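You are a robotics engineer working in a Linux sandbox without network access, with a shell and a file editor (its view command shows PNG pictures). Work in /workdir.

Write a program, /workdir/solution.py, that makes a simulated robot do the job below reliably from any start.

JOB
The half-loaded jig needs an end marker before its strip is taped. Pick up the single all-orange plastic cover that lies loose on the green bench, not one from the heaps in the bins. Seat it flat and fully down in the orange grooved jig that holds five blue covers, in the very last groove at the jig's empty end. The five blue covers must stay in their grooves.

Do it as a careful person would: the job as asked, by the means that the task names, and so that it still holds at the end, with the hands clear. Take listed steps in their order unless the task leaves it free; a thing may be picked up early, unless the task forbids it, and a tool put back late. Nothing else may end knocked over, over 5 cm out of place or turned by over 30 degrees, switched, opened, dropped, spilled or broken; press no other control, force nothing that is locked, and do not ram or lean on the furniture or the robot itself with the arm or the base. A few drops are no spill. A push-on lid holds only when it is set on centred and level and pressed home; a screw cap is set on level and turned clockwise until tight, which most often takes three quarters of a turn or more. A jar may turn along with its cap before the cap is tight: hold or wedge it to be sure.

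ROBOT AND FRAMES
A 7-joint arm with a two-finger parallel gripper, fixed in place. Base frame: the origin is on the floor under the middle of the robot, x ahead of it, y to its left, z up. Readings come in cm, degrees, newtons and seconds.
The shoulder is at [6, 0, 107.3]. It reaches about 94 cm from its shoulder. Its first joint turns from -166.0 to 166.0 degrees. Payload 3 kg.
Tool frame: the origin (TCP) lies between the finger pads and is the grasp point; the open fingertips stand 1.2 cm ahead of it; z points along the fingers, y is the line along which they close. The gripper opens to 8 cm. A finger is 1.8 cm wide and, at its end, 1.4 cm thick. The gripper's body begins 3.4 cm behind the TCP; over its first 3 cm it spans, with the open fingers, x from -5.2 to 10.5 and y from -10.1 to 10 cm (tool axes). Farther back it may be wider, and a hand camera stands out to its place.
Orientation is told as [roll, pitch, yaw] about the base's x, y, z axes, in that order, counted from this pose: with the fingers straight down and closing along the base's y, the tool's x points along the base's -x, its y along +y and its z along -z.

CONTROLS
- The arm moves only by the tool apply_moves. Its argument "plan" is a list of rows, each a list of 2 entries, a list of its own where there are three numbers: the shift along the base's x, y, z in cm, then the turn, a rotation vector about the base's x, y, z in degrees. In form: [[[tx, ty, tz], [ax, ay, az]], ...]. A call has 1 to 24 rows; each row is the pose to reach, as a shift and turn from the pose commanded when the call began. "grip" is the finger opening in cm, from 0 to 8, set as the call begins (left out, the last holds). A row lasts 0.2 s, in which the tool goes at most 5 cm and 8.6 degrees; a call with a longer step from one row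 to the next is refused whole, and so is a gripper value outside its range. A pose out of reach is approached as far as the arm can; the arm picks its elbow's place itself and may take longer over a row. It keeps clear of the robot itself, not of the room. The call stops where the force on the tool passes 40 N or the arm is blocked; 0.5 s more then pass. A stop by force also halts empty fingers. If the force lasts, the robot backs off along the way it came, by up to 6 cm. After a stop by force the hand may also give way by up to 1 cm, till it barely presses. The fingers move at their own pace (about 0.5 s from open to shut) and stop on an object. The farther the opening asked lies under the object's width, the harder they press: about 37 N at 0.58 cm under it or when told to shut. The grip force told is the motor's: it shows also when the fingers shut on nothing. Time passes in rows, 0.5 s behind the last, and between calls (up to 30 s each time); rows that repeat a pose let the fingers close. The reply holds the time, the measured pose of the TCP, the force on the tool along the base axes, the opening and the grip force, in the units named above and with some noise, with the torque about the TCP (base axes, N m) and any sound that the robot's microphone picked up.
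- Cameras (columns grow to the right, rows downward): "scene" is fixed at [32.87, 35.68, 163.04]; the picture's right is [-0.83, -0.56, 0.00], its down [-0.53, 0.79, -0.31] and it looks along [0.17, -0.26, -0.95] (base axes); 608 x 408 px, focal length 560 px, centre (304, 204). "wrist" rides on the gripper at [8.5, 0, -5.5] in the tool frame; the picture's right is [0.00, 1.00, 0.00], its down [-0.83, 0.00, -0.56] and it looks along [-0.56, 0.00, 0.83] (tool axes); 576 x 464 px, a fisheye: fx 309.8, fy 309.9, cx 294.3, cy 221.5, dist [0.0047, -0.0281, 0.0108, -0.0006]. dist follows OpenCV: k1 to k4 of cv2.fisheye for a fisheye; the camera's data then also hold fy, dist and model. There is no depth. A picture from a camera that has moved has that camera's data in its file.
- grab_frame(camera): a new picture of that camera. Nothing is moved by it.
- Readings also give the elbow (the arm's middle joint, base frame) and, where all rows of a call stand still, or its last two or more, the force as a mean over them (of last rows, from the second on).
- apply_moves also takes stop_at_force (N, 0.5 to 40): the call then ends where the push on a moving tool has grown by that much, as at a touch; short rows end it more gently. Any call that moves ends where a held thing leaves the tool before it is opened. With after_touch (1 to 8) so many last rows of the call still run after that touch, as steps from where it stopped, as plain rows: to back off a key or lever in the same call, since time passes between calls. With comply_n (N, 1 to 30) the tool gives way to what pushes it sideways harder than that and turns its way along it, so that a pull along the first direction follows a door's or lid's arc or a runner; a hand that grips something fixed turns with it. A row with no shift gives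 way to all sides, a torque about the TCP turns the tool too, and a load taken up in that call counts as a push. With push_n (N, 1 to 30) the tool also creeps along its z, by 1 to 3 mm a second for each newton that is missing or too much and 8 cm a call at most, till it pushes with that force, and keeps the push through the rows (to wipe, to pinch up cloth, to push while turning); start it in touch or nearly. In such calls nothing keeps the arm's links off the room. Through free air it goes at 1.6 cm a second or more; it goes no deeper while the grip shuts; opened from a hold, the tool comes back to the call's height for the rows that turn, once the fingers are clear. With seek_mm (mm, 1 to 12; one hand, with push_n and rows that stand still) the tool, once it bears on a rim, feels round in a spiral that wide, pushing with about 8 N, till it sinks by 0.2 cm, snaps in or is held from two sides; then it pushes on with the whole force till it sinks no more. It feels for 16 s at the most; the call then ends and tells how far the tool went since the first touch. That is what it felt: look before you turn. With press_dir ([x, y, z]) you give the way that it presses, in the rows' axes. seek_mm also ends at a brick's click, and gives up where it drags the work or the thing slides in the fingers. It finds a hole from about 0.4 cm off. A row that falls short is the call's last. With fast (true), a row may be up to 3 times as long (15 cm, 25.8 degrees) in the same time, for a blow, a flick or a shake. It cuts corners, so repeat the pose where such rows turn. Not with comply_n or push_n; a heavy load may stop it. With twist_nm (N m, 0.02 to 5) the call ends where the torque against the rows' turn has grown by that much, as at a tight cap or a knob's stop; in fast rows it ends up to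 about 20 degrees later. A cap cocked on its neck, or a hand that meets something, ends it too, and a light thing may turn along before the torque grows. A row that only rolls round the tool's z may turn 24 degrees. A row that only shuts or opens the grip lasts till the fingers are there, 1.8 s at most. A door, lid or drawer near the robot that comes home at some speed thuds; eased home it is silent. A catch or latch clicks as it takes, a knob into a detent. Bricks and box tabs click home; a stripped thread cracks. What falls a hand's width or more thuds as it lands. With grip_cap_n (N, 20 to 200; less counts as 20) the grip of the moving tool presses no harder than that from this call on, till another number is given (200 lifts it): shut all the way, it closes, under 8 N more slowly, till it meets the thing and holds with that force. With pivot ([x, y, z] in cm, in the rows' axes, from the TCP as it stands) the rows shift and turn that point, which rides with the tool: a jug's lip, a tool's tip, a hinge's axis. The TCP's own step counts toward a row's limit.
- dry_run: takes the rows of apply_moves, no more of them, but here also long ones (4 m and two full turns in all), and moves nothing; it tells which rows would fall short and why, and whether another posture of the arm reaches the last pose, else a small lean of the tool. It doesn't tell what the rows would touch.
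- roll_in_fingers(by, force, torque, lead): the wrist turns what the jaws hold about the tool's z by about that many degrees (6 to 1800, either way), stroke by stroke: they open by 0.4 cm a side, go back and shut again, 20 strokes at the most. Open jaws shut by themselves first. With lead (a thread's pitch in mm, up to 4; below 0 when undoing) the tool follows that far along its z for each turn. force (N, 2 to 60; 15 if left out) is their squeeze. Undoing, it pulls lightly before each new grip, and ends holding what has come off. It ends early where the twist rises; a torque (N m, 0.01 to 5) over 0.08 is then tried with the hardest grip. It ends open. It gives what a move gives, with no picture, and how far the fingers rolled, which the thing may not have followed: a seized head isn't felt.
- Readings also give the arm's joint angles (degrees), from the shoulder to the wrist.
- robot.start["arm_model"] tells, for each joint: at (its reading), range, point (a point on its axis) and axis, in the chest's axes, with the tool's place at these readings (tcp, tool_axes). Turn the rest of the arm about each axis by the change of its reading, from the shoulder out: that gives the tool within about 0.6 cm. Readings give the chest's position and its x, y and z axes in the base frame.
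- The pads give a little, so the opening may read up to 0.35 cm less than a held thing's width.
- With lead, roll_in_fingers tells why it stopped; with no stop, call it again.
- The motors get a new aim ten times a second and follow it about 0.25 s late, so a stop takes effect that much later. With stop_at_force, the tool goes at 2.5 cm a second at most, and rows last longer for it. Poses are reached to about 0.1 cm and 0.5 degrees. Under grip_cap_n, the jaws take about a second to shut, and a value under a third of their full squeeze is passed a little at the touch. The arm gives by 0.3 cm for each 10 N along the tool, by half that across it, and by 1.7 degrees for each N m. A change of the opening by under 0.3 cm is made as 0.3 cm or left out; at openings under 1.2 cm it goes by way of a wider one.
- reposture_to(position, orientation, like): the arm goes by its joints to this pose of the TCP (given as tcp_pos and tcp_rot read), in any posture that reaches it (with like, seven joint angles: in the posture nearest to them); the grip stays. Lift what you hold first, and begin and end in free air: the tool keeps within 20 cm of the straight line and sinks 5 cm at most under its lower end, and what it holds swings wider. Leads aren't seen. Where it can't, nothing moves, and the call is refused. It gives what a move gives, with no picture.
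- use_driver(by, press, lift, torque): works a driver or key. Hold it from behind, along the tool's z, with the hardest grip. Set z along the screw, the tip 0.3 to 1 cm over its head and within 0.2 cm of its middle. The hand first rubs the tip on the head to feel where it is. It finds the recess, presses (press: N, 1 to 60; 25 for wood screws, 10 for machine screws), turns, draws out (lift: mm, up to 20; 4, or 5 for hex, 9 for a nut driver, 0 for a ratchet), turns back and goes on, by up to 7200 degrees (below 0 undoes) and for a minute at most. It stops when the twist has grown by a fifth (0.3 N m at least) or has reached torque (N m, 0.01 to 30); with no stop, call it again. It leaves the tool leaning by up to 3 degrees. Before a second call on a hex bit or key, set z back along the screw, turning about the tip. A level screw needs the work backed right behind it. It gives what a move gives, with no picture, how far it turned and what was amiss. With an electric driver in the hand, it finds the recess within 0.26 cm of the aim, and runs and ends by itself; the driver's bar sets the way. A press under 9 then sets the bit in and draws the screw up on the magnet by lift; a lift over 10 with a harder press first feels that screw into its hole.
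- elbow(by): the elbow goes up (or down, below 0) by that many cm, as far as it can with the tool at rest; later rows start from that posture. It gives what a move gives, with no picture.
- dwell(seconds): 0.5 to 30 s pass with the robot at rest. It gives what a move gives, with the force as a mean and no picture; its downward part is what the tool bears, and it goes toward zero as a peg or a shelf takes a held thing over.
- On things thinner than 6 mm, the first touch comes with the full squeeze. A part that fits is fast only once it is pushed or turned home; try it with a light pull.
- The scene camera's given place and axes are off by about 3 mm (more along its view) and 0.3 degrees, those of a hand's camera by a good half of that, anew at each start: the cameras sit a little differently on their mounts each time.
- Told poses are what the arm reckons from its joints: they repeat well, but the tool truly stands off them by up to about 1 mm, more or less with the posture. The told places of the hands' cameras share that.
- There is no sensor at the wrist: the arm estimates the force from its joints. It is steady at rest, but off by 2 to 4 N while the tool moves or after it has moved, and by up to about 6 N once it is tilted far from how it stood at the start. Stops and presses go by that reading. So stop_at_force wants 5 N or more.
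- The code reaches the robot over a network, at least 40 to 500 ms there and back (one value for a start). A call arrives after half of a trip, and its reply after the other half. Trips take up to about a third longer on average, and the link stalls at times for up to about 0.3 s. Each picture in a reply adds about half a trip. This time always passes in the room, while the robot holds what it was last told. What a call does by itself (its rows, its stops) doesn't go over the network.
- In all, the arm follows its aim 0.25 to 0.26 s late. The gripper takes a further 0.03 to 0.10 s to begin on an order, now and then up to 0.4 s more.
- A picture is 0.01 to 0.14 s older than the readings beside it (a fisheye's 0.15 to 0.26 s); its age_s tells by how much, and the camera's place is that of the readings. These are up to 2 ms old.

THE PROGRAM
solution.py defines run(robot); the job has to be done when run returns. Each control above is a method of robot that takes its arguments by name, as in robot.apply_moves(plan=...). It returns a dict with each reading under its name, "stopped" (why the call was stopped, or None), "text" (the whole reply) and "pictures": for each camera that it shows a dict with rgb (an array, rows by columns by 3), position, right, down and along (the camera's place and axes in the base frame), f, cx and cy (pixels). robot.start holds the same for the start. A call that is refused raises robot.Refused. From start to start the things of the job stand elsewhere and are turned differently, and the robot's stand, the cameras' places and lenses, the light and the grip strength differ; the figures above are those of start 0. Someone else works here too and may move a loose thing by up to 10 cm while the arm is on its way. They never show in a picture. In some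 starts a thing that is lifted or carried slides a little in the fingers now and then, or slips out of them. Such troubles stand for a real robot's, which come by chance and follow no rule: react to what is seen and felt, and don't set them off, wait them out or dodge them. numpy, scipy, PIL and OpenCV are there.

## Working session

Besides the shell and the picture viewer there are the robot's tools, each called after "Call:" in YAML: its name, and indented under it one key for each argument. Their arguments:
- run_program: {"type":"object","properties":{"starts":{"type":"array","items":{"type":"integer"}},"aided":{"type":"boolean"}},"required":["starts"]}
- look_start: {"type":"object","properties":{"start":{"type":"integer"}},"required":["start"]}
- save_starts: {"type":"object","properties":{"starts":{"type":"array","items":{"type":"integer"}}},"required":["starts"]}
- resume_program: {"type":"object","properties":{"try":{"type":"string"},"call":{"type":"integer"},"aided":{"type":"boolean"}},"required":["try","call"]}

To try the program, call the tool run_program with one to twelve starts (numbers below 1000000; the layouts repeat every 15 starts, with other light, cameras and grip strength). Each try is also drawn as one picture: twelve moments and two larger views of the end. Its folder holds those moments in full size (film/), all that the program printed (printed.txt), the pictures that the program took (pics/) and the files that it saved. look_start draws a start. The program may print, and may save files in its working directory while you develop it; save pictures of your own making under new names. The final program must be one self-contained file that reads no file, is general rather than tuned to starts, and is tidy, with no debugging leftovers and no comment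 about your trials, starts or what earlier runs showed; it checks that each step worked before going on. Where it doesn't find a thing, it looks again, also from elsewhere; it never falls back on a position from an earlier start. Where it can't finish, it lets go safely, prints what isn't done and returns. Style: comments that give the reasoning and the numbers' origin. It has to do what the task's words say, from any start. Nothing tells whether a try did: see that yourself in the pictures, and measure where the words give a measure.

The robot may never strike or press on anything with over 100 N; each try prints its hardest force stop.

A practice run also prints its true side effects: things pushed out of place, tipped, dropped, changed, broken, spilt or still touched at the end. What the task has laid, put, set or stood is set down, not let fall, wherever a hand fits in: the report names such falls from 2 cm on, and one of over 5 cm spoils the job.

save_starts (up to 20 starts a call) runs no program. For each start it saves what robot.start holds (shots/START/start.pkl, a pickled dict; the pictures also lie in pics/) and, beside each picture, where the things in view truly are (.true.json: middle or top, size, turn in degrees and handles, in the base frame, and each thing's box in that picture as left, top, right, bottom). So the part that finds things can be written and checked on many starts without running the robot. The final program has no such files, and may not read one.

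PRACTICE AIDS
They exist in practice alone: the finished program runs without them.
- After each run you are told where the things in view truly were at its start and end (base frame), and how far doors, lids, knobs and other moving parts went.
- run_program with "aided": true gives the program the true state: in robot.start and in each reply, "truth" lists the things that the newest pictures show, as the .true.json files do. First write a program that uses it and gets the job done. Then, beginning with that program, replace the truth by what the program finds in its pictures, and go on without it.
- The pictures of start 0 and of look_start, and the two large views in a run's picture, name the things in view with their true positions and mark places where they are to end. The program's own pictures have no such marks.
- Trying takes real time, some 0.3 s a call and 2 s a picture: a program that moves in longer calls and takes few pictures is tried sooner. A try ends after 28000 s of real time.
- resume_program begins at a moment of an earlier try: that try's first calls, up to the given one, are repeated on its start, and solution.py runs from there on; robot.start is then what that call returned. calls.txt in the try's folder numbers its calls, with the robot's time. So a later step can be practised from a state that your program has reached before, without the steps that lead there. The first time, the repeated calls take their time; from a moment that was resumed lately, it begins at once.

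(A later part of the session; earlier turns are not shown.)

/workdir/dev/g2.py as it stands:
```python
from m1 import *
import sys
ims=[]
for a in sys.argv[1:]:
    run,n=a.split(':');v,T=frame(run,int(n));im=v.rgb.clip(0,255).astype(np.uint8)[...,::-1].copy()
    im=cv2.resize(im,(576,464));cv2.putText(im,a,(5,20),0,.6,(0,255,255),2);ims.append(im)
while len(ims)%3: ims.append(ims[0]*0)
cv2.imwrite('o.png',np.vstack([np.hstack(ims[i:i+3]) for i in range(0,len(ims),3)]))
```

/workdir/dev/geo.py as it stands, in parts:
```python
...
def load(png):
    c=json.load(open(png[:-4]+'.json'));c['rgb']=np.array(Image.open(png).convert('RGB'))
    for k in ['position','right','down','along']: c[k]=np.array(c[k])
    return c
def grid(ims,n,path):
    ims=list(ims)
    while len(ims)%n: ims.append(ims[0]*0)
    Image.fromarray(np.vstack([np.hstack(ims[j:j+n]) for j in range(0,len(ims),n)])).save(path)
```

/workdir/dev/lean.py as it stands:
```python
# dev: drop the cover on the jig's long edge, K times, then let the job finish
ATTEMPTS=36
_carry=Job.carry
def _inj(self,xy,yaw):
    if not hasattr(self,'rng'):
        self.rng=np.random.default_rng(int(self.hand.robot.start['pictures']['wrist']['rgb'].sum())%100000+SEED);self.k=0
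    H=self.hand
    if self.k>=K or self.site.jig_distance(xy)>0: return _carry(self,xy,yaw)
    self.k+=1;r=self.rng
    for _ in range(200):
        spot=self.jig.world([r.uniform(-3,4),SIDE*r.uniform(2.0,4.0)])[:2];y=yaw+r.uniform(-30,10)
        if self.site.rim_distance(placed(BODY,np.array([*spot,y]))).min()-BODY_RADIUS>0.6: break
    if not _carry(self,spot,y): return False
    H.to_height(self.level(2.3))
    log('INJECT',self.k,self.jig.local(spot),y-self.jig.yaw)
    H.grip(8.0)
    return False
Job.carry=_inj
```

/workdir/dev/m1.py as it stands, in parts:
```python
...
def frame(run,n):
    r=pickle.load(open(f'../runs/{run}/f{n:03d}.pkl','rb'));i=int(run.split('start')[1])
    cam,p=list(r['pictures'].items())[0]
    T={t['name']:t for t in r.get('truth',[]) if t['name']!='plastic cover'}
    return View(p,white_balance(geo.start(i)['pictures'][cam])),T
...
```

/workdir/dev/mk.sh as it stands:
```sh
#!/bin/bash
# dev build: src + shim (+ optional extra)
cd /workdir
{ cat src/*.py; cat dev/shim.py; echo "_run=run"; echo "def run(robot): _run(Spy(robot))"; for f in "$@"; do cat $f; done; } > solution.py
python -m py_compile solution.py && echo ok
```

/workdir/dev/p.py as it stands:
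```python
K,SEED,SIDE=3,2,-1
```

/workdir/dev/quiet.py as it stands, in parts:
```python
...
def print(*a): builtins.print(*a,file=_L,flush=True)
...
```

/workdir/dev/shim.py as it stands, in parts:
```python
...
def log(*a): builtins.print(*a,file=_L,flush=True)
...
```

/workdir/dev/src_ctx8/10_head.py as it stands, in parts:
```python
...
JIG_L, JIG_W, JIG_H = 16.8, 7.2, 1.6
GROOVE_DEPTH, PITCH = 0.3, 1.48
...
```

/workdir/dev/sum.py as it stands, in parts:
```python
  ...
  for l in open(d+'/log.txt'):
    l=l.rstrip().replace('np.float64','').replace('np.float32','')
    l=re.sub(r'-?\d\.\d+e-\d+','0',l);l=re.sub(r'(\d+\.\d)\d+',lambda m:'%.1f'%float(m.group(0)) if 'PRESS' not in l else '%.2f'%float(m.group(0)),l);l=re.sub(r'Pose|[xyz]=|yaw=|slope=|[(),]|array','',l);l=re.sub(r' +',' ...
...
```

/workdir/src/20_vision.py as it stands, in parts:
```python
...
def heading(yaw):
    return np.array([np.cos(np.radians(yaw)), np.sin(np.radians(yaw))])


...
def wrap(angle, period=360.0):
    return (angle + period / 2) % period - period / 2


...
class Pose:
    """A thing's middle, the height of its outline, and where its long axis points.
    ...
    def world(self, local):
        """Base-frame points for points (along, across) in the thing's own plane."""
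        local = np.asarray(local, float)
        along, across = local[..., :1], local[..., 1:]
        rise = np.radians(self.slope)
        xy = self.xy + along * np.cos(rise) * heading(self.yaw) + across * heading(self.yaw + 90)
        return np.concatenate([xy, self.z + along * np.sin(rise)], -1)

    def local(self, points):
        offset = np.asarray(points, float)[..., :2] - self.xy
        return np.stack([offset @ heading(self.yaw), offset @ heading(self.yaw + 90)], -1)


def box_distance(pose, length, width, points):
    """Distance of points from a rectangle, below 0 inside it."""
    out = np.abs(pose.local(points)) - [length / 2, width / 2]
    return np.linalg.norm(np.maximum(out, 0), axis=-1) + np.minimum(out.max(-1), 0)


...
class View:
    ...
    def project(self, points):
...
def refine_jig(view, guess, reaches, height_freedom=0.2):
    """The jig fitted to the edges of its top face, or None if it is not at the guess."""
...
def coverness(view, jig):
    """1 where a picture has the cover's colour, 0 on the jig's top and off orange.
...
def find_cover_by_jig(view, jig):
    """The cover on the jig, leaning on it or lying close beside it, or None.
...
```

```bash
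cd /workdir; python dev/sum.py runs/047_* | sed 's/ROUTE \[[^]]*\]\? *;\?//g' | cut -c1-190
```

```text
== runs/047_start46

[7] 41.0 66.0 76.1 140.7 0.0  room 3.9 230.7 | T [41.1 65.8 76.2] y140 t0 rel10.7-19.3 ; 
INJECT 1 [-1.9 -2.9] -12.0 ;
[35] 28.6 67.5 76.9 45.9 -13.6  room -4.3 135.9 | T [28.7 66.9 77.5] y55 t26 rel4.5-8.6 ; LIFT 0 3.2 ; ASIDE [39.8 66.6] 1.2 ; 
[50] 41.1 67.0 76.4 46.1 0.0  room 3.3 136.1 | T [41.2 66.9 76.2] y46 t0 rel11.4-19.0 ; 
INJECT 2 [-1.3 -2.4] -16.9 ;
[77] 26.7 65.8 77.5 36.0 0.0 ON room -0.9 126.0 | T [27.2 65.4 78.1] y38 t0 rel2.3-8.2 ; 
INJECT 3 [ 2.8 -2.8 ] -23.2 ;
[95] 23.6 68.3 76.9 43.5 -14.3  room -3.0 133.5 | T [24.0 67.8 77.8] y34 t0 rel2.5-4.2 ; LIFT 0 3.1 ; ASIDE [ 8.7 67.5] 0.4 ; 
[110] 9.0 69.0 76.4 -136.4 0.0  room 2.2 133.6 | T [9.1 68.9 76.2] y44 t0 rel-4.98.7 ;  PRESS 1.59 0.24
Done: the orange cover is seated in the last groove, the five blue ones are in theirs.
== runs/047_start49

[7] 67.3 19.2 76.3 142.8 0.0  room 1.9 52.8 | T [67.2 19.5 76.2] y143 t0 rel9.5-17.3 ; 
INJECT 1 [-1.5 -3.0] 8.7 ;
[35] 60.3 27.4 77.0 -175.4 13.7  room -4.6 94.6 | T [60.3 27.3 77.5] y-162 t28 rel4.2-8.4 ; LIFT 0 1.8 ; ASIDE [65.1 17.3] 1.2 ; 
[50] 66.3 17.1 76.3 -174.9 0.0  room 2.6 95.1 | T [66.2 17.4 76.2] y-175 t0 rel8.1-19.2 ; 
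INJECT 2 [-1.2 -3.6] -6.4 ;
[78] 60.9 27.1 77.1 -178.5 13.6  room -4.4 91.5 | T [60.6 27.1 77.4] y-170 t25 rel4.4-8.6 ; LIFT 0 2.1 ; ASIDE [65.7 17.1] 1.2 ;  [86] t=131 [65.7 17.1 78.1 
[91] 67.4 16.4 76.3 -171.3 0.0  room 3.8 98.7 | T [67.3 16.7 76.2] y-171 t0 rel9.0-20.1 ; 
INJECT 3 [ 2.5 -2.8 ] -19.3 ;
[115] 58.2 30.8 77.8 165.0 0.0 ON room 2.3 75.0 | T [58.1 31.0 77.8] y165 t0 rel2.7-4.3 ;  PRESS 1.63 0.20
Done: the orange cover is seated in the last groove, the five blue ones are in theirs.
== runs/047_start53

[7] 33.1 61.1 76.0 -148.3 0.0  room 0.4 121.7 | T [33.2 61.2 76.2] y-148 t0 rel9.4-16.7 ; 
INJECT 1 [-2.2 -2.0] -16.9 ;
[34] 22.3 59.5 77.5 39.0 0.0 ON room -1.8 129.0 | T [22.6 59.5 78.1] y-141 t0 rel1.9-9.0 ; LIFT None None ; DRAG None ; 
INJECT 2 [-1.5 -2.1] -22.5 ;
[56] 21.7 60.0 77.5 36.0 0.0 ON room -1.1 126.0 | T [22.1 59.8 78.1] y-145 t0 rel1.7-8.5 ; LIFT None None ; DRAG None ; 
INJECT 3 [-2.0 -3.8] -8.0 ;
[78] 23.5 61.7 76.8 40.0 -14.0  room -4.7 130.0 | T [24.1 61.7 77.4] y-129 t26 rel4.4-9.1 ; LIFT 0 3.7 ; ASIDE [34.6 58.9] 1.2 ; 
[94] 36.3 59.8 76.4 -140.0 0.0  room 3.4 130.0 | T [36.4 60.0 76.2] y-140 t0 rel9.9-20.2 ; 
Done: the orange cover is seated in the last groove, the five blue ones are in theirs.
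== runs/047_start55

[7] 37.0 62.4 76.3 -179.2 0.0  room 4.9 90.8 | T [36.8 62.3 76.2] y-179 t0 rel12.4-19.1 ;MOVED ;
[16] 32.3 56.0 76.3 178.7 0.0  room -1.0 88.7 | T [32.2 55.9 76.2] y178 t0 rel4.5-19.0 ; DRAG [ 3. -1.] ;
[28] 35.0 55.0 76.3 178.2 0.0  room 1.8 88.2 | T [34.9 54.9 76.2] y178 t0 rel5.2-21.7 ; 
INJECT 1 [ 1.8 -2.3] -12.0 ;
[51] 19.4 62.4 77.9 39.0 0.0 ON room 2.1 129.0 | T [19.4 62.5 77.9] y-142 t0 rel2.5-4.7 ; 
INJECT 2 [ 0.2 -3.0] -16.7 ;
[68] 21.0 62.7 77.2 41.2 -13.8  room -3.9 131.2 | T [20.9 62.3 77.8] y-144 t0 rel3.2-6.0 ; LIFT 0 3.5 ; ASIDE [34.1 57.9 ] 0.3 ;  [74] t=147 [20.1 61
[80] 20.7 64.6 76.4 157.2 0.0  room -0.8 67.2 | T [20.5 64.5 76.2] y157 t0 rel4.8-4.4 ; DRAG [5. 0.] ;
[92] 24.9 64.8 76.4 156.8 0.0  room 1.8 66.8 | T [24.7 64.7 76.2] y157 t0 rel7.4-7.8 ;  [107] t=220 [22.7 60.7 79.5 stopped in row 12: the held thing lef
[115] 21.9 63.7 77.2 46.8 -13.3  room -4.4 136.8 | T [22.0 63.7 77.3] y-131 t22 rel5.0-6.1 ; LIFT 0 2.9 ; ASIDE [35.1 60.8] 1.2 ; 
[130] 36.9 61.5 76.4 47.0 0.0  room 4.1 137.0 | T [36.7 61.4 76.2] y-133 t0 rel11.6-19.5 ; 
Done: the orange cover is seated in the last groove, the five blue ones are in theirs.
== runs/047_start58

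[7] 29.0 63.0 76.3 104.9 0.0  room 5.2 194.9 | T [28.9 63.0 76.2] y105 t0 rel7.2-19.1 ; 
INJECT 1 [-2.7 -3.1] -11.6 ;
[35] 19.0 66.4 77.0 39.4 -14.1  room -4.4 129.4 | T [19.7 66.5 77.4] y49 t25 rel4.8-9.6 ; LIFT 0 4.2 ; ASIDE [30.0 63.6] 1.1 ; 
[50] 31.4 64.7 76.4 -141.0 0.0  room 3.2 129.0 | T [31.3 64.8 76.2] y39 t0 rel10.0-20.1 ;  [65] t=101 [25.2 68.1 79.5 stopped in row 6: the held thin
[70] 29.0 66.1 76.4 -142.7 0.0  room 0.8 127.3 | T [29.0 66.1 76.2] y38 t0 rel9.8-17.4 ;  [85] t=129 [20.6 70.3 79.4 stopped in row 9: the held thing lef
[90] 23.1 69.8 76.4 -166.6 0.0  room 1.1 103.4 | T [23.0 69.8 76.2] y14 t0 rel9.4-10.4 ;  [107] t=162 [9.1 68.2 79.5 stopped in row 8: the held thing left the tool; 
Done: the orange cover is seated in the last groove, the five blue ones are in theirs.
```

```bash
cd /workdir; echo 'K,SEED,SIDE=3,3,1' > dev/p.py; bash dev/mk.sh dev/lean.py dev/p.py
```

```text
ok
```

Call:
run_program:
  starts: [48,52,56,59]
  aided: true

```text
start 48: the program ran to its end; ended at 196 s after 114 calls; force stops 0; side effects: none; picture: runs/048_start48/film.png
truly, at the start (base frame, cm): filmless cover middle [28.3, 61.0, 76.2], turned -160.0 degrees; tenth groove of jig 2 top [9.1, 63.1, 77.3], turned 55.0 degrees; plastic cover middle [20.1, 55.7, 77.6], turned 55.0 degrees; plastic cover middle [18.9, 56.5, 77.6], turned 55.0 degrees; plastic cover middle [17.7, 57.3, 77.6], turned 55.0 degrees; plastic cover middle [16.3, 58.0, 77.6], turned 55.0 degrees; plastic cover middle [15.3, 59.1, 77.6], turned 55.0 degrees; grooved jig number 2 middle [14.6, 59.3, 76.8], turned 55.0 degrees; plastic cover middle [58.4, 60.6, 77.6], turned -13.0 degrees; plastic cover middle [58.8, 62.1, 77.6], turned -13.0 degrees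; plastic cover middle [63.6, 51.3, 76.2], turned -14.0 degrees; plastic cover middle [59.4, 63.5, 77.6], turned -13.0 degrees; plastic cover middle [63.9, 52.8, 76.2], turned -15.0 degrees; plastic cover middle [18.1, 77.4, 84.2], turned 8.0 degrees; plastic cover middle [16.7, 75.6, 82.2], turned -173.0 degrees; plastic cover middle [59.6, 64.9, 77.6], turned -13.0 degrees
truly, at the end (base frame, cm): filmless cover middle [13.9, 67.5, 76.7], turned 120.0 degrees; tenth groove of jig 2 top [9.1, 63.1, 77.3], turned 56.0 degrees; plastic cover middle [18.2, 77.5, 84.2], turned 8.0 degrees; plastic cover middle [16.9, 78.5, 83.7], turned -96.0 degrees; plastic cover middle [16.3, 76.5, 82.6], turned 137.0 degrees; plastic cover middle [16.7, 75.6, 82.2], turned -173.0 degrees; plastic cover middle [17.4, 78.0, 83.2], turned -67.0 degrees; plastic cover middle [10.8, 76.6, 81.9], turned -176.0 degrees; plastic cover middle [18.3, 79.2, 83.0], turned -67.0 degrees; plastic cover middle [15.7, 78.8, 82.4], turned 148.0 degrees; plastic cover middle [20.2, 78.3, 82.9], turned -129.0 degrees; plastic cover middle [19.3, 76.9, 81.9], turned -96.0 degrees; plastic cover middle [8.9, 79.0, 82.4], turned 31.0 degrees; plastic cover middle [19.3, 78.8, 82.5], turned -159.0 degrees; plastic cover middle [14.8, 80.8, 82.7], turned -60.0 degrees; plastic cover middle [17.3, 80.9, 81.9], turned 41.0 degrees
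Not done: the orange cover lies where the hand cannot get at it

start 52: the program ran to its end; ended at 345 s after 177 calls; force stops 1, the hardest at 40 N; side effects: none; picture: runs/048_start52/film.png
truly, at the start (base frame, cm): filmless cover middle [28.4, 60.5, 76.2], turned 106.0 degrees; tenth groove of jig 2 top [9.1, 63.1, 77.3], turned 55.0 degrees; plastic cover middle [20.1, 55.7, 77.6], turned 55.0 degrees; plastic cover middle [18.9, 56.5, 77.6], turned 55.0 degrees; plastic cover middle [17.7, 57.3, 77.6], turned 55.0 degrees; plastic cover middle [16.3, 58.0, 77.6], turned 55.0 degrees; plastic cover middle [15.3, 59.1, 77.6], turned 55.0 degrees; grooved jig number 2 middle [14.6, 59.3, 76.8], turned 55.0 degrees; plastic cover middle [18.1, 77.4, 84.2], turned 8.0 degrees; plastic cover middle [16.7, 75.6, 82.2], turned -173.0 degrees; plastic cover middle [19.3, 76.9, 81.9], turned -96.0 degrees; plastic cover middle [16.3, 76.5, 82.6], turned 137.0 degrees; plastic cover middle [20.2, 78.3, 82.9], turned -128.0 degrees; plastic cover middle [17.4, 77.9, 83.2], turned -66.0 degrees; plastic cover middle [16.8, 78.4, 83.7], turned -95.0 degrees; plastic cover middle [19.3, 78.8, 82.5], turned -159.0 degrees
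truly, at the end (base frame, cm): filmless cover middle [9.1, 63.2, 77.6], turned 55.0 degrees; tenth groove of jig 2 top [9.1, 63.1, 77.3], turned 56.0 degrees; plastic cover middle [15.3, 59.1, 77.6], turned 56.0 degrees; plastic cover middle [18.1, 77.4, 84.2], turned 8.0 degrees; plastic cover middle [16.3, 58.0, 77.6], turned 56.0 degrees; plastic cover middle [16.7, 75.6, 82.2], turned -173.0 degrees; plastic cover middle [16.3, 76.5, 82.6], turned 137.0 degrees; plastic cover middle [17.6, 57.3, 77.6], turned 56.0 degrees; plastic cover middle [10.8, 76.6, 81.9], turned -176.0 degrees; grooved jig number 2 middle [14.5, 59.3, 76.8], turned 56.0 degrees; plastic cover middle [16.8, 78.4, 83.7], turned -95.0 degrees; plastic cover middle [17.4, 77.9, 83.2], turned -66.0 degrees; plastic cover middle [18.9, 56.5, 77.6], turned 56.0 degrees; plastic cover middle [20.1, 55.7, 77.6], turned 56.0 degrees; plastic cover middle [19.3, 76.9, 81.9], turned -96.0 degrees; plastic cover middle [8.9, 79.0, 82.4], turned 31.0 degrees
Done: the orange cover is seated in the last groove, the five blue ones are in theirs.

start 56: the program ran to its end; ended at 340 s after 186 calls; force stops 1, the hardest at 40 N; side effects: jig cover tipped; jig cover was pushed out of place; jig cover was pushed out of place; jig cover was pushed out of place; jig cover was to be left alone; jig cover was to be left alone; picture: runs/048_start56/film.png
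truly, at the start (base frame, cm): filmless cover middle [31.4, 58.5, 76.2], turned 159.0 degrees; tenth groove of jig 2 top [9.1, 63.1, 77.3], turned 55.0 degrees
truly, at the end (base frame, cm): filmless cover middle [9.2, 63.2, 77.6], turned -124.0 degrees; tenth groove of jig 2 top [9.1, 63.1, 77.3], turned 56.0 degrees; plastic cover middle [16.8, 58.9, 77.9], turned 98.0 degrees; plastic cover middle [18.1, 77.4, 84.2], turned 8.0 degrees; plastic cover middle [16.7, 75.6, 82.2], turned -173.0 degrees; plastic cover middle [16.3, 76.5, 82.6], turned 137.0 degrees; grooved jig number 2 middle [14.7, 59.3, 76.8], turned 56.0 degrees; plastic cover middle [10.8, 76.6, 81.9], turned -176.0 degrees; plastic cover middle [16.8, 78.4, 83.7], turned -95.0 degrees; plastic cover middle [19.1, 56.5, 77.6], turned 56.0 degrees; plastic cover middle [17.4, 77.9, 83.2], turned -66.0 degrees; plastic cover middle [20.2, 55.6, 77.6], turned 56.0 degrees; plastic cover middle [19.3, 76.9, 81.9], turned -96.0 degrees; plastic cover middle [15.7, 78.8, 82.4], turned 148.0 degrees; plastic cover middle [8.9, 79.0, 82.4], turned 31.0 degrees; plastic cover middle [20.2, 78.3, 82.9], turned -128.0 degrees
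Not done: only 2 blue covers are seen in their grooves

start 59: the program ran to its end; ended at 248 s after 153 calls; force stops 0; side effects: none; picture: runs/048_start59/film.png
truly, at the start (base frame, cm): filmless cover middle [38.5, 58.0, 76.2], turned 33.0 degrees; tenth groove of jig 2 top [19.1, 63.1, 77.3], turned 55.0 degrees; batch ticket pad middle [-12.0, 61.0, 76.4], turned -3.0 degrees; plastic cover middle [25.3, 59.1, 77.6], turned 55.0 degrees; grooved jig number 2 middle [24.6, 59.3, 76.8], turned 55.0 degrees; plastic cover middle [26.3, 58.0, 77.6], turned 55.0 degrees; plastic cover middle [27.7, 57.3, 77.6], turned 55.0 degrees; plastic cover middle [28.9, 56.5, 77.6], turned 55.0 degrees; batch ticket pad middle [-11.0, 73.0, 76.4], turned 4.0 degrees; plastic cover middle [30.1, 55.7, 77.6], turned 55.0 degrees; plastic cover middle [20.8, 76.6, 81.9], turned -176.0 degrees; plastic cover middle [18.9, 79.0, 82.4], turned 31.0 degrees; plastic cover middle [18.4, 80.3, 81.9], turned 124.0 degrees; plastic cover middle [26.7, 75.6, 82.2], turned -173.0 degrees; plastic cover middle [26.3, 76.5, 82.6], turned 137.0 degrees; plastic cover middle [28.1, 77.4, 84.2], turned 8.0 degrees
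truly, at the end (base frame, cm): filmless cover middle [19.1, 63.2, 77.6], turned 56.0 degrees; tenth groove of jig 2 top [19.1, 63.1, 77.3], turned 55.0 degrees; plastic cover middle [25.3, 59.2, 77.6], turned 56.0 degrees; plastic cover middle [26.4, 58.1, 77.6], turned 56.0 degrees; plastic cover middle [28.1, 77.4, 84.2], turned 8.0 degrees; plastic cover middle [26.7, 75.6, 82.2], turned -173.0 degrees; plastic cover middle [27.7, 57.3, 77.6], turned 55.0 degrees; plastic cover middle [26.3, 76.5, 82.6], turned 137.0 degrees; grooved jig number 2 middle [24.6, 59.4, 76.8], turned 55.0 degrees; plastic cover middle [20.8, 76.6, 81.9], turned -176.0 degrees; plastic cover middle [28.9, 56.5, 77.6], turned 55.0 degrees; plastic cover middle [26.8, 78.4, 83.7], turned -95.0 degrees; plastic cover middle [27.4, 77.9, 83.2], turned -66.0 degrees; plastic cover middle [30.1, 55.7, 77.6], turned 55.0 degrees; plastic cover middle [29.3, 76.9, 81.9], turned -96.0 degrees; plastic cover middle [25.7, 78.8, 82.4], turned 148.0 degrees
Done: the orange cover is seated in the last groove, the five blue ones are in theirs.
```

```bash
cd /workdir; python dev/sum.py runs/048_* | sed 's/ROUTE \[[^]]*\]\? *;\?//g' | cut -c1-170
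```

```text
== runs/048_start48

[7] 28.3 61.2 76.4 -160.6 0.0  room 0.8 109.4 | T [28.3 61.0 76.2] y-160 t0 rel9.3-16.9 ; t=33 [12.4 64.7 79.5 stopped in row 13: the held thin
[27] 13.8 67.8 76.4 119.1 0.0  room -2.2 209.1 | T [13.9 67.5 76.7] y120 t105 rel6.3-1.5 ; DRAG None ; LIFT -15 -0.4 ;
[33] 13.8 67.7 76.4 119.5 0.0  room -2.2 209.5 | T [13.9 67.5 76.7] y120 t105 rel6.3-1.5 ; DRAG None ; LIFT -30 -0.5 ;
   ... 8 more
Not done: the orange cover lies where the hand cannot get at it
== runs/048_start52

[7] 28.2 60.4 76.1 106.6 0.0  room 3.3 196.6 | T [28.4 60.5 76.2] y106 t0 rel8.9-17.3 ; 
INJECT 1 [3.2 2.1] -23.3 ;
[30] 9.6 59.8 76.8 24.2 13.1  room -3.3 114.2 | T [10.4 59.7 77.9] y30 t0 rel-2.0-3.0 ; LIFT 0 4.3 ; [35] t=65 [10.8 60.2 79.2 stopped in row 1: the force on the tool pas
[44] 9.4 60.1 76.8 18.3 13.0  room -3.4 108.3 | T [10.3 60.0 77.9] y24 t0 rel-1.9-2.8 ; LIFT 0 3.6 ; ASIDE [ 0.5 64.5] 0.2 ; 
[59] -0.0 64.7 76.3 -162.5 0.0  room 2.6 107.5 | T [0.0 64.7 76.2] y18 t0 rel-3.88.4 ; 
INJECT 2 [2.7 3.8] -26.6 ;
[83] 10.5 57.0 76.8 17.5 12.9  room -4.1 107.5 | T [10.0 56.7 77.3] y17 t26 rel-4.8-4.3 ; LIFT 0 6.4 ; ASIDE [-0.4 63.4] 0.4 ; 
[98] -2.7 63.4 76.3 -162.4 0.0  room 4.1 107.6 | T [-2.6 63.4 76.2] y18 t0 rel-6.39.9 ; 
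INJECT 3 [1.1 3.9] -16.1 ;
[122] 11.4 57.1 76.8 39.2 13.3  room -3.9 129.2 | T [11.1 56.5 77.5] y38 t28 rel-4.4-5.3 ; LIFT 0 7.6 ; ASIDE [ 0.4 61.9] 1.2 ; 
[137] -1.8 61.1 76.3 -141.4 0.0  room 3.5 128.6 | T [-1.7 61.1 76.2] y39 t0 rel-7.77.8 ;  PRESS 1.60 0.25
Done: the orange cover is seated in the last groove, the five blue ones are in theirs.
== runs/048_start56

[7] 31.6 58.3 76.4 157.7 0.0  room 3.3 67.7 | T [31.4 58.5 76.2] y159 t0 rel9.0-20.9 ; 
INJECT 1 [0.7 3.5] 4.8 ;
[31] 11.5 56.1 77.3 74.5 13.6  room -4.4 164.5 | T [11.3 55.6 77.3] y-112 t23 rel-4.9-6.1 ; LIFT 0 9.3 ; ASIDE [ 1.8 55.2] 1.1 ;  [37] t=65 [11.8 57.2 81.5 stopped i
[43] 11.8 54.3 76.4 104.2 0.0  room -1.9 194.2 | T [11.5 54.3 76.2] y-75 t0 rel-6.0-6.9 ; DRAG [-8. 1.] ;
[55] 4.7 54.8 76.4 106.8 0.0  room 2.1 196.8 | T [4.4 55.3 76.2] y-76 t0 rel-9.1-0.5 ; 
INJECT 2 [-1.1 2.8] 7.7 ;
[79] 13.4 55.5 77.3 61.0 13.4  room -4.2 151.0 | T [14.0 56.7 77.8] y-119 t4 rel-2.6-7.6 ; LIFT 0 8.3 ; [84] t=161 [14.0 56.4 79.3 stopped in row 1: the force on the tool
[93] 13.0 55.5 77.3 46.8 13.2  room -4.5 136.8 | T [13.8 56.9 77.8] y-126 t4 rel-2.5-7.4 ; LIFT 0 7.0 ; ASIDE [ 1.8 54.4] 0.4 ; 
[108] 2.9 54.2 76.4 46.5 0.0  room 1.8 136.5 | T [2.6 54.3 76.2] y-133 t0 rel-10.90.5 ; 
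INJECT 3 [3.0 3.8] -8.0 ;
[132] 10.3 56.7 77.3 30.2 12.8  room -4.1 120.2 | T [9.9 56.6 77.3] y-151 t24 rel-4.9-4.3 ; LIFT 0 4.8 ; ASIDE [ 1.4 55.4] 1.2 ;  [140] t=265 [1.4 55.4 78.2 stopped 
[145] -0.2 54.7 76.4 -157.2 0.0  room 3.8 112.8 | T [-0.5 54.8 76.2] y-157 t0 rel-12.23.3 ;  PRESS 1.59 0.24
Not done: only 2 blue covers are seen in their grooves
== runs/048_start59

[7] 38.9 58.1 76.5 -147.0 0.0  room 0.8 123.0 | T [38.5 58.0 76.2] y33 t0 rel6.9-18.8 ; 
INJECT 1 [0.2 3.2] -13.6 ;
[31] 22.8 56.2 77.3 54.0 13.4  room -3.8 144.0 | T [22.1 55.6 77.5] y51 t26 rel-4.4-6.8 ; LIFT 0 9.6 ; ASIDE [ 9.5 57.2] 1.2 ; 
[47] 8.4 55.1 76.4 53.7 0.0  room 4.2 143.7 | T [8.1 55.2 76.2] y54 t0 rel-12.74.7 ;MOVED ;
[56] 13.7 55.0 76.4 52.7 0.0  room 0.5 142.7 | T [13.3 55.0 76.2] y53 t0 rel-10.00.3 ; 
INJECT 2 [3.0 2.8] -19.7 ;
[80] 20.9 58.3 78.0 33.0 0.0 ON room -0.0 123.0 | T [20.6 58.5 77.8] y33 t0 rel-3.0-3.8 ; 
INJECT 3 [-1.5 2.9] -21.5 ;
[97] 24.3 55.5 77.3 31.5 13.6  room -4.0 121.5 | T [24.1 55.9 78.0] y33 t14 rel-3.0-8.2 ; LIFT 0 7.9 ; ASIDE [ 9.3 56.1] 1.2 ; 
[113] 8.5 55.3 76.4 -148.5 0.0  room 3.7 121.5 | T [8.2 55.4 76.2] y32 t0 rel-12.64.5 ;  PRESS 1.61 0.21
Done: the orange cover is seated in the last groove, the five blue ones are in theirs.
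```

```bash
cd /workdir/dev; cat m1.py | head -40; cat lib.py | head -20; cat > n1.py <<'E'
from m1 import *
import re,glob,pickle,os
out=[]
for d in sorted(glob.glob('../runs/0[2-9]*_start*')):
    if not os.path.exists(d+'/log.txt'): continue
    L=open(d+'/log.txt').read().split('\n')
    for i,l in enumerate(L):
        if l.startswith('   inspect') and 'look wrist T ' in L[i-1]:
            n=int(L[i-1].split(']')[0].strip(' ['))
            if os.path.exists(d+'/f%03d.pkl'%n): out.append((d.split('/')[-1],n))
print(len(out));pickle.dump(out,open('insp.pkl','wb'))
E
python n1.py
```

```text
from lib import *
import re
def frames(run,tags):
    out=[]
    L=open(f'../runs/{run}/log.txt').read()
    for n,tag in re.findall(r'PIC (\d+) (\w+)',L):
        if tag in tags: out.append((int(n),tag))
    return out
def frame(run,n):
    r=pickle.load(open(f'../runs/{run}/f{n:03d}.pkl','rb'));i=int(run.split('start')[1])
    cam,p=list(r['pictures'].items())[0]
    T={t['name']:t for t in r.get('truth',[]) if t['name']!='plastic cover'}
    return View(p,white_balance(geo.start(i)['pictures'][cam])),T
if __name__=='__main__':
  ims=[]
  for run in ['014_start0','014_start2','014_start3','014_start8','014_start9','014_start13']:
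    i=int(run.split('start')[1]);s=SV(i,'scene');w,T=frame(run,frames(run,['over'])[0][0])
    jig=find_jig(w,w.position[:2],76) or find_jig(s,s.position[:2],76)
    im=None
    for k,v in enumerate((s,w)):
        top=TopView(v,jig.xy,83.5,30,.15)
        deep=v.blue&(v.g-v.r<0.55*(v.b-v.r))
        if im is None: im=np.zeros(top.xy.shape[:2]+(3,),np.uint8)
        im[...,2 if k else 0]=255*top.mask(deep)
        if k==0: im[...,1]=90*top.mask(v.green)
    J1=Pose(24.6,64.3,0,145.5)
    for p in jig.world(J1.local(np.array([[13.8,79.6],[32.5,76.3]]))):
        cv2.circle(im,tuple(np.rint((p[:2]-top.corner)/top.cell).astype(int).tolist()),3,(255,255,0),-1)
    body=np.vstack([lattice(-2.8,2.8,-10.1,10.1,1.4),lattice(-10.5,5.2,-1.6,1.6,1)])
    for p in Pose(*groove(jig).xy,0,jig.yaw).world(body):
        cv2.circle(im,tuple(np.rint((p[:2]-top.corner)/top.cell).astype(int).tolist()),1,(255,255,255),-1)
    ims.append(im[::-1].copy())
  geo.grid(ims,3,'o.png')
import glob
exec(''.join(open(f).read() for f in sorted(glob.glob('/workdir/src/*.py'))))
import geo,pickle,json,time
def overlay(v,poses,scale=1,crop=None):
    im=v.rgb.astype(np.uint8).copy()
    if scale!=1: im=cv2.resize(im,None,fx=scale,fy=scale,interpolation=cv2.INTER_CUBIC)
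    for p,o in poses:
        if p is None: continue
        for u in (v.project(p.world(o[:,:2]))+.5)*scale-.5:
            cv2.circle(im,(int(round(u[0])),int(round(u[1]))),1 if scale>1 else 0,(255,255,0),-1)
    if crop is not None:
        x,y,w,h=[int(k*scale) for k in crop]
        im=np.pad(im,((h,h),(w,w),(0,0)))[y+h-h//2:y+h-h//2+h,x+w-w//2:x+w-w//2+w]
    return im
def classes(v):
    im=np.zeros(v.rgb.shape,np.uint8)+60
    im[v.green]=(0,150,0);im[v.orange]=(255,140,0);im[v.blue]=(0,100,255);return im
def SV(i,cam):
    p=geo.start(i)['pictures'][cam]; return View(p,white_balance(p))
327
```

```bash
cd /workdir/dev; cat > n2.py <<'E'
from m1 import *
S=[]
for run,n in pickle.load(open('insp.pkl','rb')):
    try: v,T=frame(run,n)
    except Exception as e: continue
    c=T.get('filmless cover');g=T.get('grooved jig number 2');t=T.get('tenth groove of jig 2')
    if not(c and g and t): continue
    d=np.array(t['top'][:2])-g['centre'][:2];yaw=g['yaw']+90
    if heading(yaw)@d<0: yaw+=180
    J=Pose(*g['centre'][:2],77.6,yaw)
    if box_distance(J,JIG_L,JIG_W,np.array(c['centre'][:2]))>5: continue
    jig=refine_jig(v,J,(.6,.3,.2))
    if jig is None: continue
    loc=J.local(c['centre']);z=c['centre'][2]
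    kind='seated' if z<77.7 and c['tilt']<5 and z>77.4 else 'flat' if z>=77.7 and (c['tilt']<8 or c['tilt']>172) else 'bench' if z<76.8 else 'lean'
    S.append(dict(run=run,n=n,jig=jig,loc=loc,z=z,tilt=c['tilt'],yaw=c['yaw']-J.yaw,kind=kind))
pickle.dump([{**s,'jig':tuple(s['jig'].__dict__.values())} for s in S],open('insp2.pkl','wb'))
from collections import Counter;print(Counter(s['kind'] for s in S))
E
python n2.py; cat > n3.py <<'E'
from m1 import *
import sys
from collections import Counter,defaultdict
from multiprocessing import Pool
S=pickle.load(open('insp2.pkl','rb'))
def one(s):
    v,T=frame(s['run'],s['n']);jig=Pose(*s['jig']);t=time.time();c=find_cover_by_jig(v,jig);t=time.time()-t
    if c is None: return s,'none',None,t
    k='lean' if abs(c.slope)>5 else 'on' if c.z>jig.z-GROOVE_DEPTH else 'bench'
    return s,k,(*(jig.local(c.xy)-s['loc']),wrap(c.yaw-jig.yaw-s['yaw'],180),abs(c.slope)),t
if __name__=='__main__':
    Rr=Pool(8).map(one,S);print(sorted(Counter((s['kind'],k) for s,k,e,t in Rr).items()),'time',max(r[3] for r in Rr))
    for kind in ('seated','flat','lean','bench'):
        E=np.array([e for s,k,e,t in Rr if s['kind']==kind and e]);print(kind,'rms',np.sqrt((E[:,:3]**2).mean(0)).round(2),'max',abs(E[:,:3]).max(0).round(2))
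    exp=dict(seated='on',flat='on',lean='lean',bench='bench')
    for s,k,e,t in Rr:
        if k!=exp[s['kind']]: print(s['run']+':%d'%s['n'],s['kind'],'->',k,s['loc'].round(1),s['z'],s['tilt'],round(wrap(s['yaw'],180)),e and np.round(e,1))
E
python n3.py
```

```text
Counter({'seated': 146, 'lean': 111, 'flat': 58, 'bench': 5})
[(('bench', 'lean'), 5), (('flat', 'lean'), 8), (('flat', 'none'), 11), (('flat', 'on'), 39), (('lean', 'bench'), 7), (('lean', 'lean'), 53), (('lean', 'none'), 32), (('lean', 'on'), 19), (('seated', 'none'), 3), (('seated', 'on'), 143)] time 1.8240509033203125
seated rms [0.1  0.12 1.22] max [0.17 0.28 2.6 ]
flat rms [0.21 0.35 3.31] max [ 0.69  1.7  10.71]
lean rms [0.58 0.31 8.92] max [ 1.19  0.87 21.52]
bench rms [ 0.84  0.27 13.04] max [ 0.89  0.48 13.23]
022_start28:66 flat -> none [2.3 0.6] 78.0 3 -23 None
026_start13:124 lean -> on [ 6.9 -0.2] 77.7 166 89 [-0.1  0.1  2.4  0. ]
026_start21:42 seated -> none [6.6 0.1] 77.6 0 -89 None
026_start21:48 seated -> none [6.6 0.1] 77.6 0 -89 None
032_start1:31 flat -> none [ 1.2 -3.1] 77.8 0 70 None
032_start1:69 flat -> none [ 2.1 -1.2] 77.7 3 88 None
032_start1:90 lean -> on [ 3.5 -0.1] 77.7 18 -90 [-0.  -0.2  1.3  0. ]
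032_start10:51 flat -> none [ 1.2 -3.3] 77.8 0 65 None
032_start10:81 lean -> on [ 1.7 -1.4] 77.8 16 80 [0.1 0.  2.5 0. ]
032_start10:98 lean -> on [ 3.5 -0.3] 77.7 18 88 [-0.  -0.   0.6  0. ]
032_start12:41 lean -> on [ 3.2 -1.1] 77.8 18 82 [-0.  -0.   0.6  0. ]
032_start3:31 lean -> on [ 1.9 -2.1] 77.8 14 82 [0.  0.1 0.4 0. ]
032_start3:65 lean -> on [ 3.3 -1.1] 77.8 14 81 [-0.  -0.   1.4  0. ]
033_start15:127 lean -> on [ 7. -0.] 77.8 165 -87 [-0.1 -0.   1.5  0. ]
033_start15:240 lean -> on [ 6.8 -0. ] 77.7 166 89 [-0.1 -0.   2.5  0. ]
033_start15:319 lean -> on [6.8 0.1] 77.7 166 -90 [-0.1 -0.   1.5  0. ]
033_start15:393 lean -> on [ 6.8 -0.1] 77.7 166 -90 [-0.3  0.  -1.6  0. ]
033_start15:495 seated -> none [6.6 0. ] 77.6 0 -90 None
033_start25:80 lean -> on [6.9 0.1] 77.7 166 -90 [-0.2 -0.2 -1.4  0. ]
033_start29:156 lean -> on [ 7. -0.] 77.7 166 -88 [-0.2 -0.2 -0.3  0. ]
037_start2:120 lean -> on [6.5 0.1] 77.7 166 -88 [-0.1 -0.2 -0.4  0. ]
037_start9:105 bench -> lean [ 9.7 -2.7] 76.2 0 -74 [-0.7 -0.5 12.7 13.2]
037_start9:120 bench -> lean [ 9.7 -2.7] 76.2 0 -74 [-0.9  0.3 13.  13.4]
037_start9:141 bench -> lean [ 9.7 -2.7] 76.2 0 -74 [-0.9  0.2 13.2 13.4]
037_start9:162 bench -> lean [ 9.7 -2.7] 76.2 0 -74 [-0.9  0.2 13.2 13.4]
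037_start9:183 bench -> lean [ 9.7 -2.7] 76.2 0 -74 [-0.9 -0.2 13.1 13.3]
041_start16:360 flat -> lean [3.8 1. ] 77.7 3 88 [  0.4   0.3 -10.7  13.9]
041_start31:80 lean -> on [ 5.8 -0.1] 77.8 171 -78 [0.1 0.1 1.4 0. ]
041_start31:87 lean -> on [ 5.8 -0.1] 77.8 171 -78 [0.1 0.1 1.4 0. ]
041_start31:103 lean -> on [ 6.9 -0. ] 77.7 165 -90 [-0.1  0.1  1.4  0. ]
041_start9:68 lean -> on [6.8 0.2] 77.7 166 89 [ 0.  -0.1 -0.5  0. ]
044_start45:50 lean -> none [ 0.6 -4.5] 77.4 28 54 None
044_start47:66 flat -> none [ 1.2 -2.8] 77.8 0 68 None
044_start47:88 flat -> none [ 0.9 -2. ] 77.8 0 70 None
044_start49:49 lean -> on [ 3.4 -0.3] 77.7 26 -89 [0.  0.  0.4 0. ]
044_start51:32 flat -> none [ 1.5 -1.8] 77.8 3 -70 None
044_start53:75 lean -> none [-0.7 -5. ] 77.3 24 64 None
044_start53:96 lean -> none [-1.2 -5. ] 77.3 24 59 None
044_start53:117 lean -> none [-1.2 -5. ] 77.3 24 58 None
044_start53:138 lean -> none [-1.2 -5. ] 77.3 24 58 None
044_start53:159 lean -> none [-1.5 -5.1] 77.3 27 57 None
044_start53:180 lean -> none [-1.8 -5.2] 77.2 27 55 None
044_start53:184 lean -> bench [-1.8 -5.2] 77.2 27 55 [  1.   -0.2 -14.5   0. ]
044_start53:194 lean -> none [-1.7 -5.3] 77.2 24 54 None
044_start53:198 lean -> bench [-1.7 -5.3] 77.2 24 54 [  1.   -0.1 -13.5   0. ]
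044_start53:214 lean -> none [-1.9 -5.3] 77.2 24 53 None
044_start53:218 lean -> bench [-1.9 -5.3] 77.2 24 53 [  1.   -0.1 -15.5   0. ]
044_start58:31 lean -> none [-0.6 -5.4] 77.2 21 62 None
044_start58:35 lean -> bench [-0.6 -5.4] 77.2 21 62 [  1.    0.  -18.6   0. ]
044_start58:45 lean -> none [-0.7 -5.4] 77.2 21 61 None
044_start58:49 lean -> bench [-0.7 -5.4] 77.2 21 61 [  1.2   0.1 -17.6   0. ]
044_start58:173 lean -> none [ 1.9 -4.5] 77.4 26 72 None
044_start58:195 lean -> none [ 1.6 -4.6] 77.4 26 75 None
044_start58:217 lean -> none [ 1.2 -4.6] 77.4 26 79 None
044_start58:239 lean -> none [ 1.  -4.7] 77.4 25 81 None
044_start58:261 lean -> none [ 0.9 -4.6] 77.4 26 84 None
044_start58:283 lean -> none [ 0.8 -4.6] 77.4 26 87 None
044_start58:305 lean -> none [ 0.6 -4.6] 77.5 26 88 None
045_start53:31 flat -> lean [ 1.1 -3.4] 77.8 0 68 [ 0.3 -0.4  8.4 13.8]
046_start46:30 flat -> none [-1.4 -2.5] 78.1 0 80 None
046_start46:52 lean -> none [-3.5 -4.2] 77.5 28 -78 None
046_start46:96 lean -> none [-2.  -4.5] 77.5 26 82 None
046_start49:82 lean -> none [-2.8 -4.3] 77.5 28 86 None
046_start49:124 lean -> none [-2.5 -4.6] 77.4 27 55 None
046_start53:30 lean -> none [-2.3 -5. ] 77.3 23 -66 None
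046_start53:91 lean -> none [-0.6 -4.1] 77.6 29 -87 None
046_start58:96 lean -> none [-0.7 -4.1] 77.6 30 -88 None
046_start58:114 lean -> none [-0.2 -5.1] 77.2 23 61 None
046_start58:118 lean -> bench [-0.2 -5.1] 77.2 23 61 [  1.1  -0.1 -20.5   0. ]
046_start58:135 lean -> none [-0.6 -5.2] 77.2 22 60 None
046_start58:139 lean -> bench [-0.6 -5.2] 77.2 22 60 [  1.1  -0.  -19.6   0. ]
047_start46:31 lean -> none [-1.9 -4.5] 77.5 26 -90 None
047_start46:73 flat -> none [-1.6 -2.4] 78.1 0 72 None
047_start46:95 flat -> lean [ 2.4 -2.5] 77.8 0 68 [ 0.4 -0.2 10.  14.2]
047_start49:31 lean -> none [-1.7 -4.2] 77.5 28 -83 None
047_start49:74 lean -> none [-2.  -4.5] 77.4 25 89 None
047_start53:30 flat -> none [-2.3 -1.9] 78.1 0 74 None
047_start53:52 flat -> none [-1.8 -1.7] 78.1 0 69 None
047_start53:74 lean -> none [-2.4 -4.4] 77.4 26 85 None
047_start55:68 flat -> lean [ 0.6 -3.1] 77.8 0 71 [ 0.2 -0.4  4.9 13.8]
047_start58:31 lean -> none [-3.  -4.8] 77.4 25 84 None
048_start52:30 flat -> lean [3.7 2.1] 77.9 0 65 [ 0.5  0.3 -6.1 13.1]
048_start52:44 flat -> lean [3.9 2. ] 77.9 0 59 [ 0.7  0.3 -6.  13. ]
048_start56:79 flat -> lean [-0.9  2.5] 77.8 4 -85 [-0.   1.4  0.5 13.4]
048_start56:93 flat -> lean [-0.6  2.5] 77.8 4 88 [ 0.1  1.7 -6.7 13.2]
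```

```bash
cd /workdir/dev; cat > n4.py <<'E'
from m1 import *
import sys
S={s['run']+':%d'%s['n']:s for s in pickle.load(open('insp2.pkl','rb'))}
ims=[]
for a in sys.argv[1:]:
    s=S[a];v,T=frame(s['run'],s['n']);jig=Pose(*s['jig']);c=coverness(v,jig)
    u=v.project(jig.world(s['loc'])).astype(int)
    cr=lambda im:cv2.resize(np.pad(im,((100,100),(100,100),(0,0)))[u[1]+40:u[1]+160,u[0]:u[0]+200],None,fx=1.5,fy=1.5)
    A=cr(v.rgb.clip(0,255).astype(np.uint8));B=cr(np.dstack([c*255,c*255,np.maximum(c*255,v.orange*90)]).astype(np.uint8))
    cv2.putText(A,a,(2,12),0,.45,(255,255,0),1);ims.append(np.vstack([A,B]))
geo.grid(ims,5,'o.png')
E
python n4.py 045_start53:31 047_start46:95 047_start55:68 048_start52:30 048_start56:79 041_start16:360 044_start47:66 047_start53:30 044_start53:184 044_start58:35
```

```text
(no output)
```

View /workdir/dev/o.png

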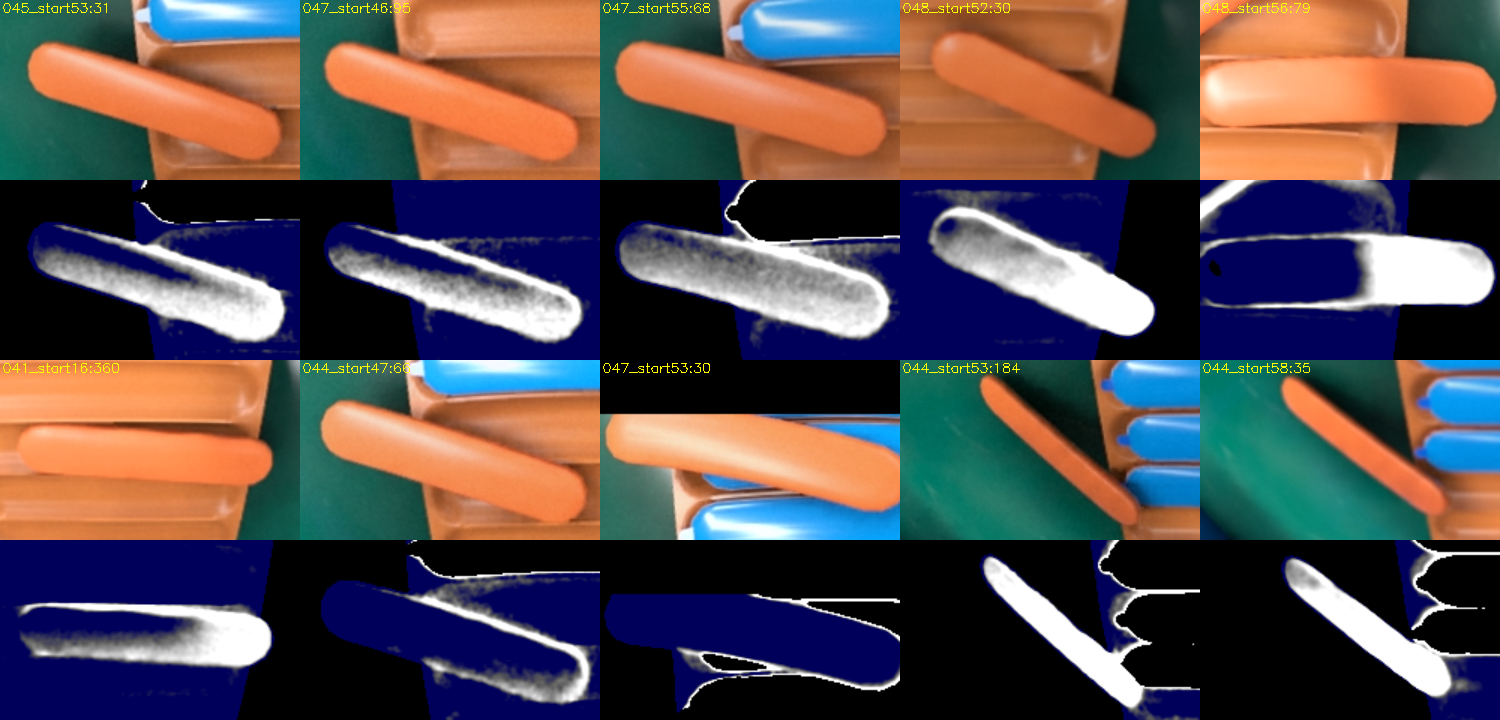

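```bash
cd /workdir; f(){ grep -v '^   cover\|^   jig' runs/$1/log.txt | sed 's/np.float64//g; s/J \[[^]]*\]//' | cut -c1-175 | sed -n "/\[$2\]/,/\[$3\]/p"; echo; }; f 048_start56 31 43; cd dev; python - <<'E'
import pickle,glob
last=None
for f in sorted(glob.glob('../runs/048_start56/f*.pkl')):
    r=pickle.load(open(f,'rb'))
    B=sorted((t['centre'],round(t['yaw']),t['tilt']) for t in r['truth'] if t['name']=='plastic cover' and t['centre'][2]<79 and t['centre'][0]<30)
    if len(B)==5 and (last is None or max(abs(a-b) for p,q in zip(B,last) for a,b in zip(p[0],q[0]))>.3): print(f[-7:-4],B);last=B
E
python g2.py 048_start56:31 048_start56:42 048_start56:79 048_start48:26 048_start48:27 048_start48:32
```

```text
  [31] look wrist T [11.3, 55.6, 77.3] y-112 t23 z[75.9, 78.8] rel(-4.9,-6.1)
   inspect Pose(x=(11.46992231497466), y=(56.05796406872045), z=(77.3015293000339), yaw=(74.53664817536163), slope=(13.623452045590414)) [0.93887163 4.586349  ]
ATTEMPT Pose(x=(11.46992231497466), y=(56.05796406872045), z=(77.3015293000339), yaw=(74.53664817536163), slope=(13.623452045590414)) on_jig False room -4.401797138819058 164.
   LIFT 0 9.31814
  [32] t=51 [9.38, 63.07, 88.19] [-0.1, 0.0, 145.3] F [-0.7, 0.4, 2.1] w 8.0 0.0  {}  []
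  [33] t=54 [11.81, 57.15, 88.22] [-0.1, -0.1, 74.6] F [0.8, 0.8, 2.5] w 4.0 0.1  {'grip': 4.0}  []
  [34] t=58 [11.8, 57.21, 79.85] [-0.1, 0.0, 74.7] F [0.0, 1.3, 1.3] w 4.0 0.0  {'stop_at_force': 8.0}  []
  [35] t=61 [11.81, 57.22, 79.27] [-0.1, 0.0, 74.7] F [1.0, -0.4, 0.9] w 4.0 0.0  {'stop_at_force': 6.0}  []
  [36] t=62 [11.8, 57.22, 79.32] [-0.1, 0.0, 74.7] F [-0.8, -0.4, 2.3] w 1.14 42.2  {'grip': 0.0}  []
   ASIDE [ 1.79123168 55.21945263] 1.14
   ROUTE [4.3, 4.3, 4.3, 3.3, 3.0, 3.0, 3.0, 3.0, 3.0]
  [37] t=65 [11.8, 57.19, 81.54] [-0.1, 0.0, 74.7] F [2.3, -0.5, 1.9] w 0.0 32.6  {} stopped in row 4: the held thing left the tool; the commande []
  [38] t=67 [11.79, 57.16, 78.8] [-0.1, 0.0, 74.7] F [0.9, -1.7, 2.3] w 0.0 32.2  {'stop_at_force': 8.0} stopped in row 2: the force on the tool changed by as much a []
  [39] t=69 [11.8, 57.17, 78.82] [-0.1, 0.0, 74.7] F [0.8, 0.3, 1.7] w 7.62 0.1  {'grip': 7.6}  []
  [40] t=71 [11.82, 57.17, 88.25] [0.0, 0.0, 74.7] F [0.1, 0.1, 2.4] w 7.62 0.0  {}  []
  [41] t=74 [11.83, 57.21, 102.17] [0.0, -0.1, 145.5] F [-1.3, -2.3, 0.0] w 8.0 0.0  {'grip': 8.0}  []
  [42] look wrist T [11.5, 54.3, 76.2] y-75 t0 z[76.0, 76.5] rel(-6.0,-6.9)
  [43] look scene T [11.5, 54.3, 76.2] y-75 t0 z[76.0, 76.5] rel(-6.0,-6.9)

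003 [([15.3, 59.1, 77.6], 55, 0), ([16.3, 58.0, 77.6], 55, 0), ([17.7, 57.3, 77.6], 55, 0), ([18.9, 56.5, 77.6], 55, 0), ([20.1, 55.7, 77.6], 55, 0)]
042 [([17.2, 58.6, 77.9], 92, 180), ([19.1, 56.5, 77.6], 56, 0), ([20.2, 55.6, 77.6], 56, 0), ([22.1, 53.0, 76.2], -138, 0), ([22.4, 55.1, 77.1], 35, 41)]
089 [([16.8, 58.9, 77.9], 98, 180), ([19.1, 56.5, 77.6], 56, 0), ([20.2, 55.6, 77.6], 56, 0), ([22.1, 53.0, 76.2], -138, 0), ([22.4, 55.1, 77.1], 35, 41)]
```

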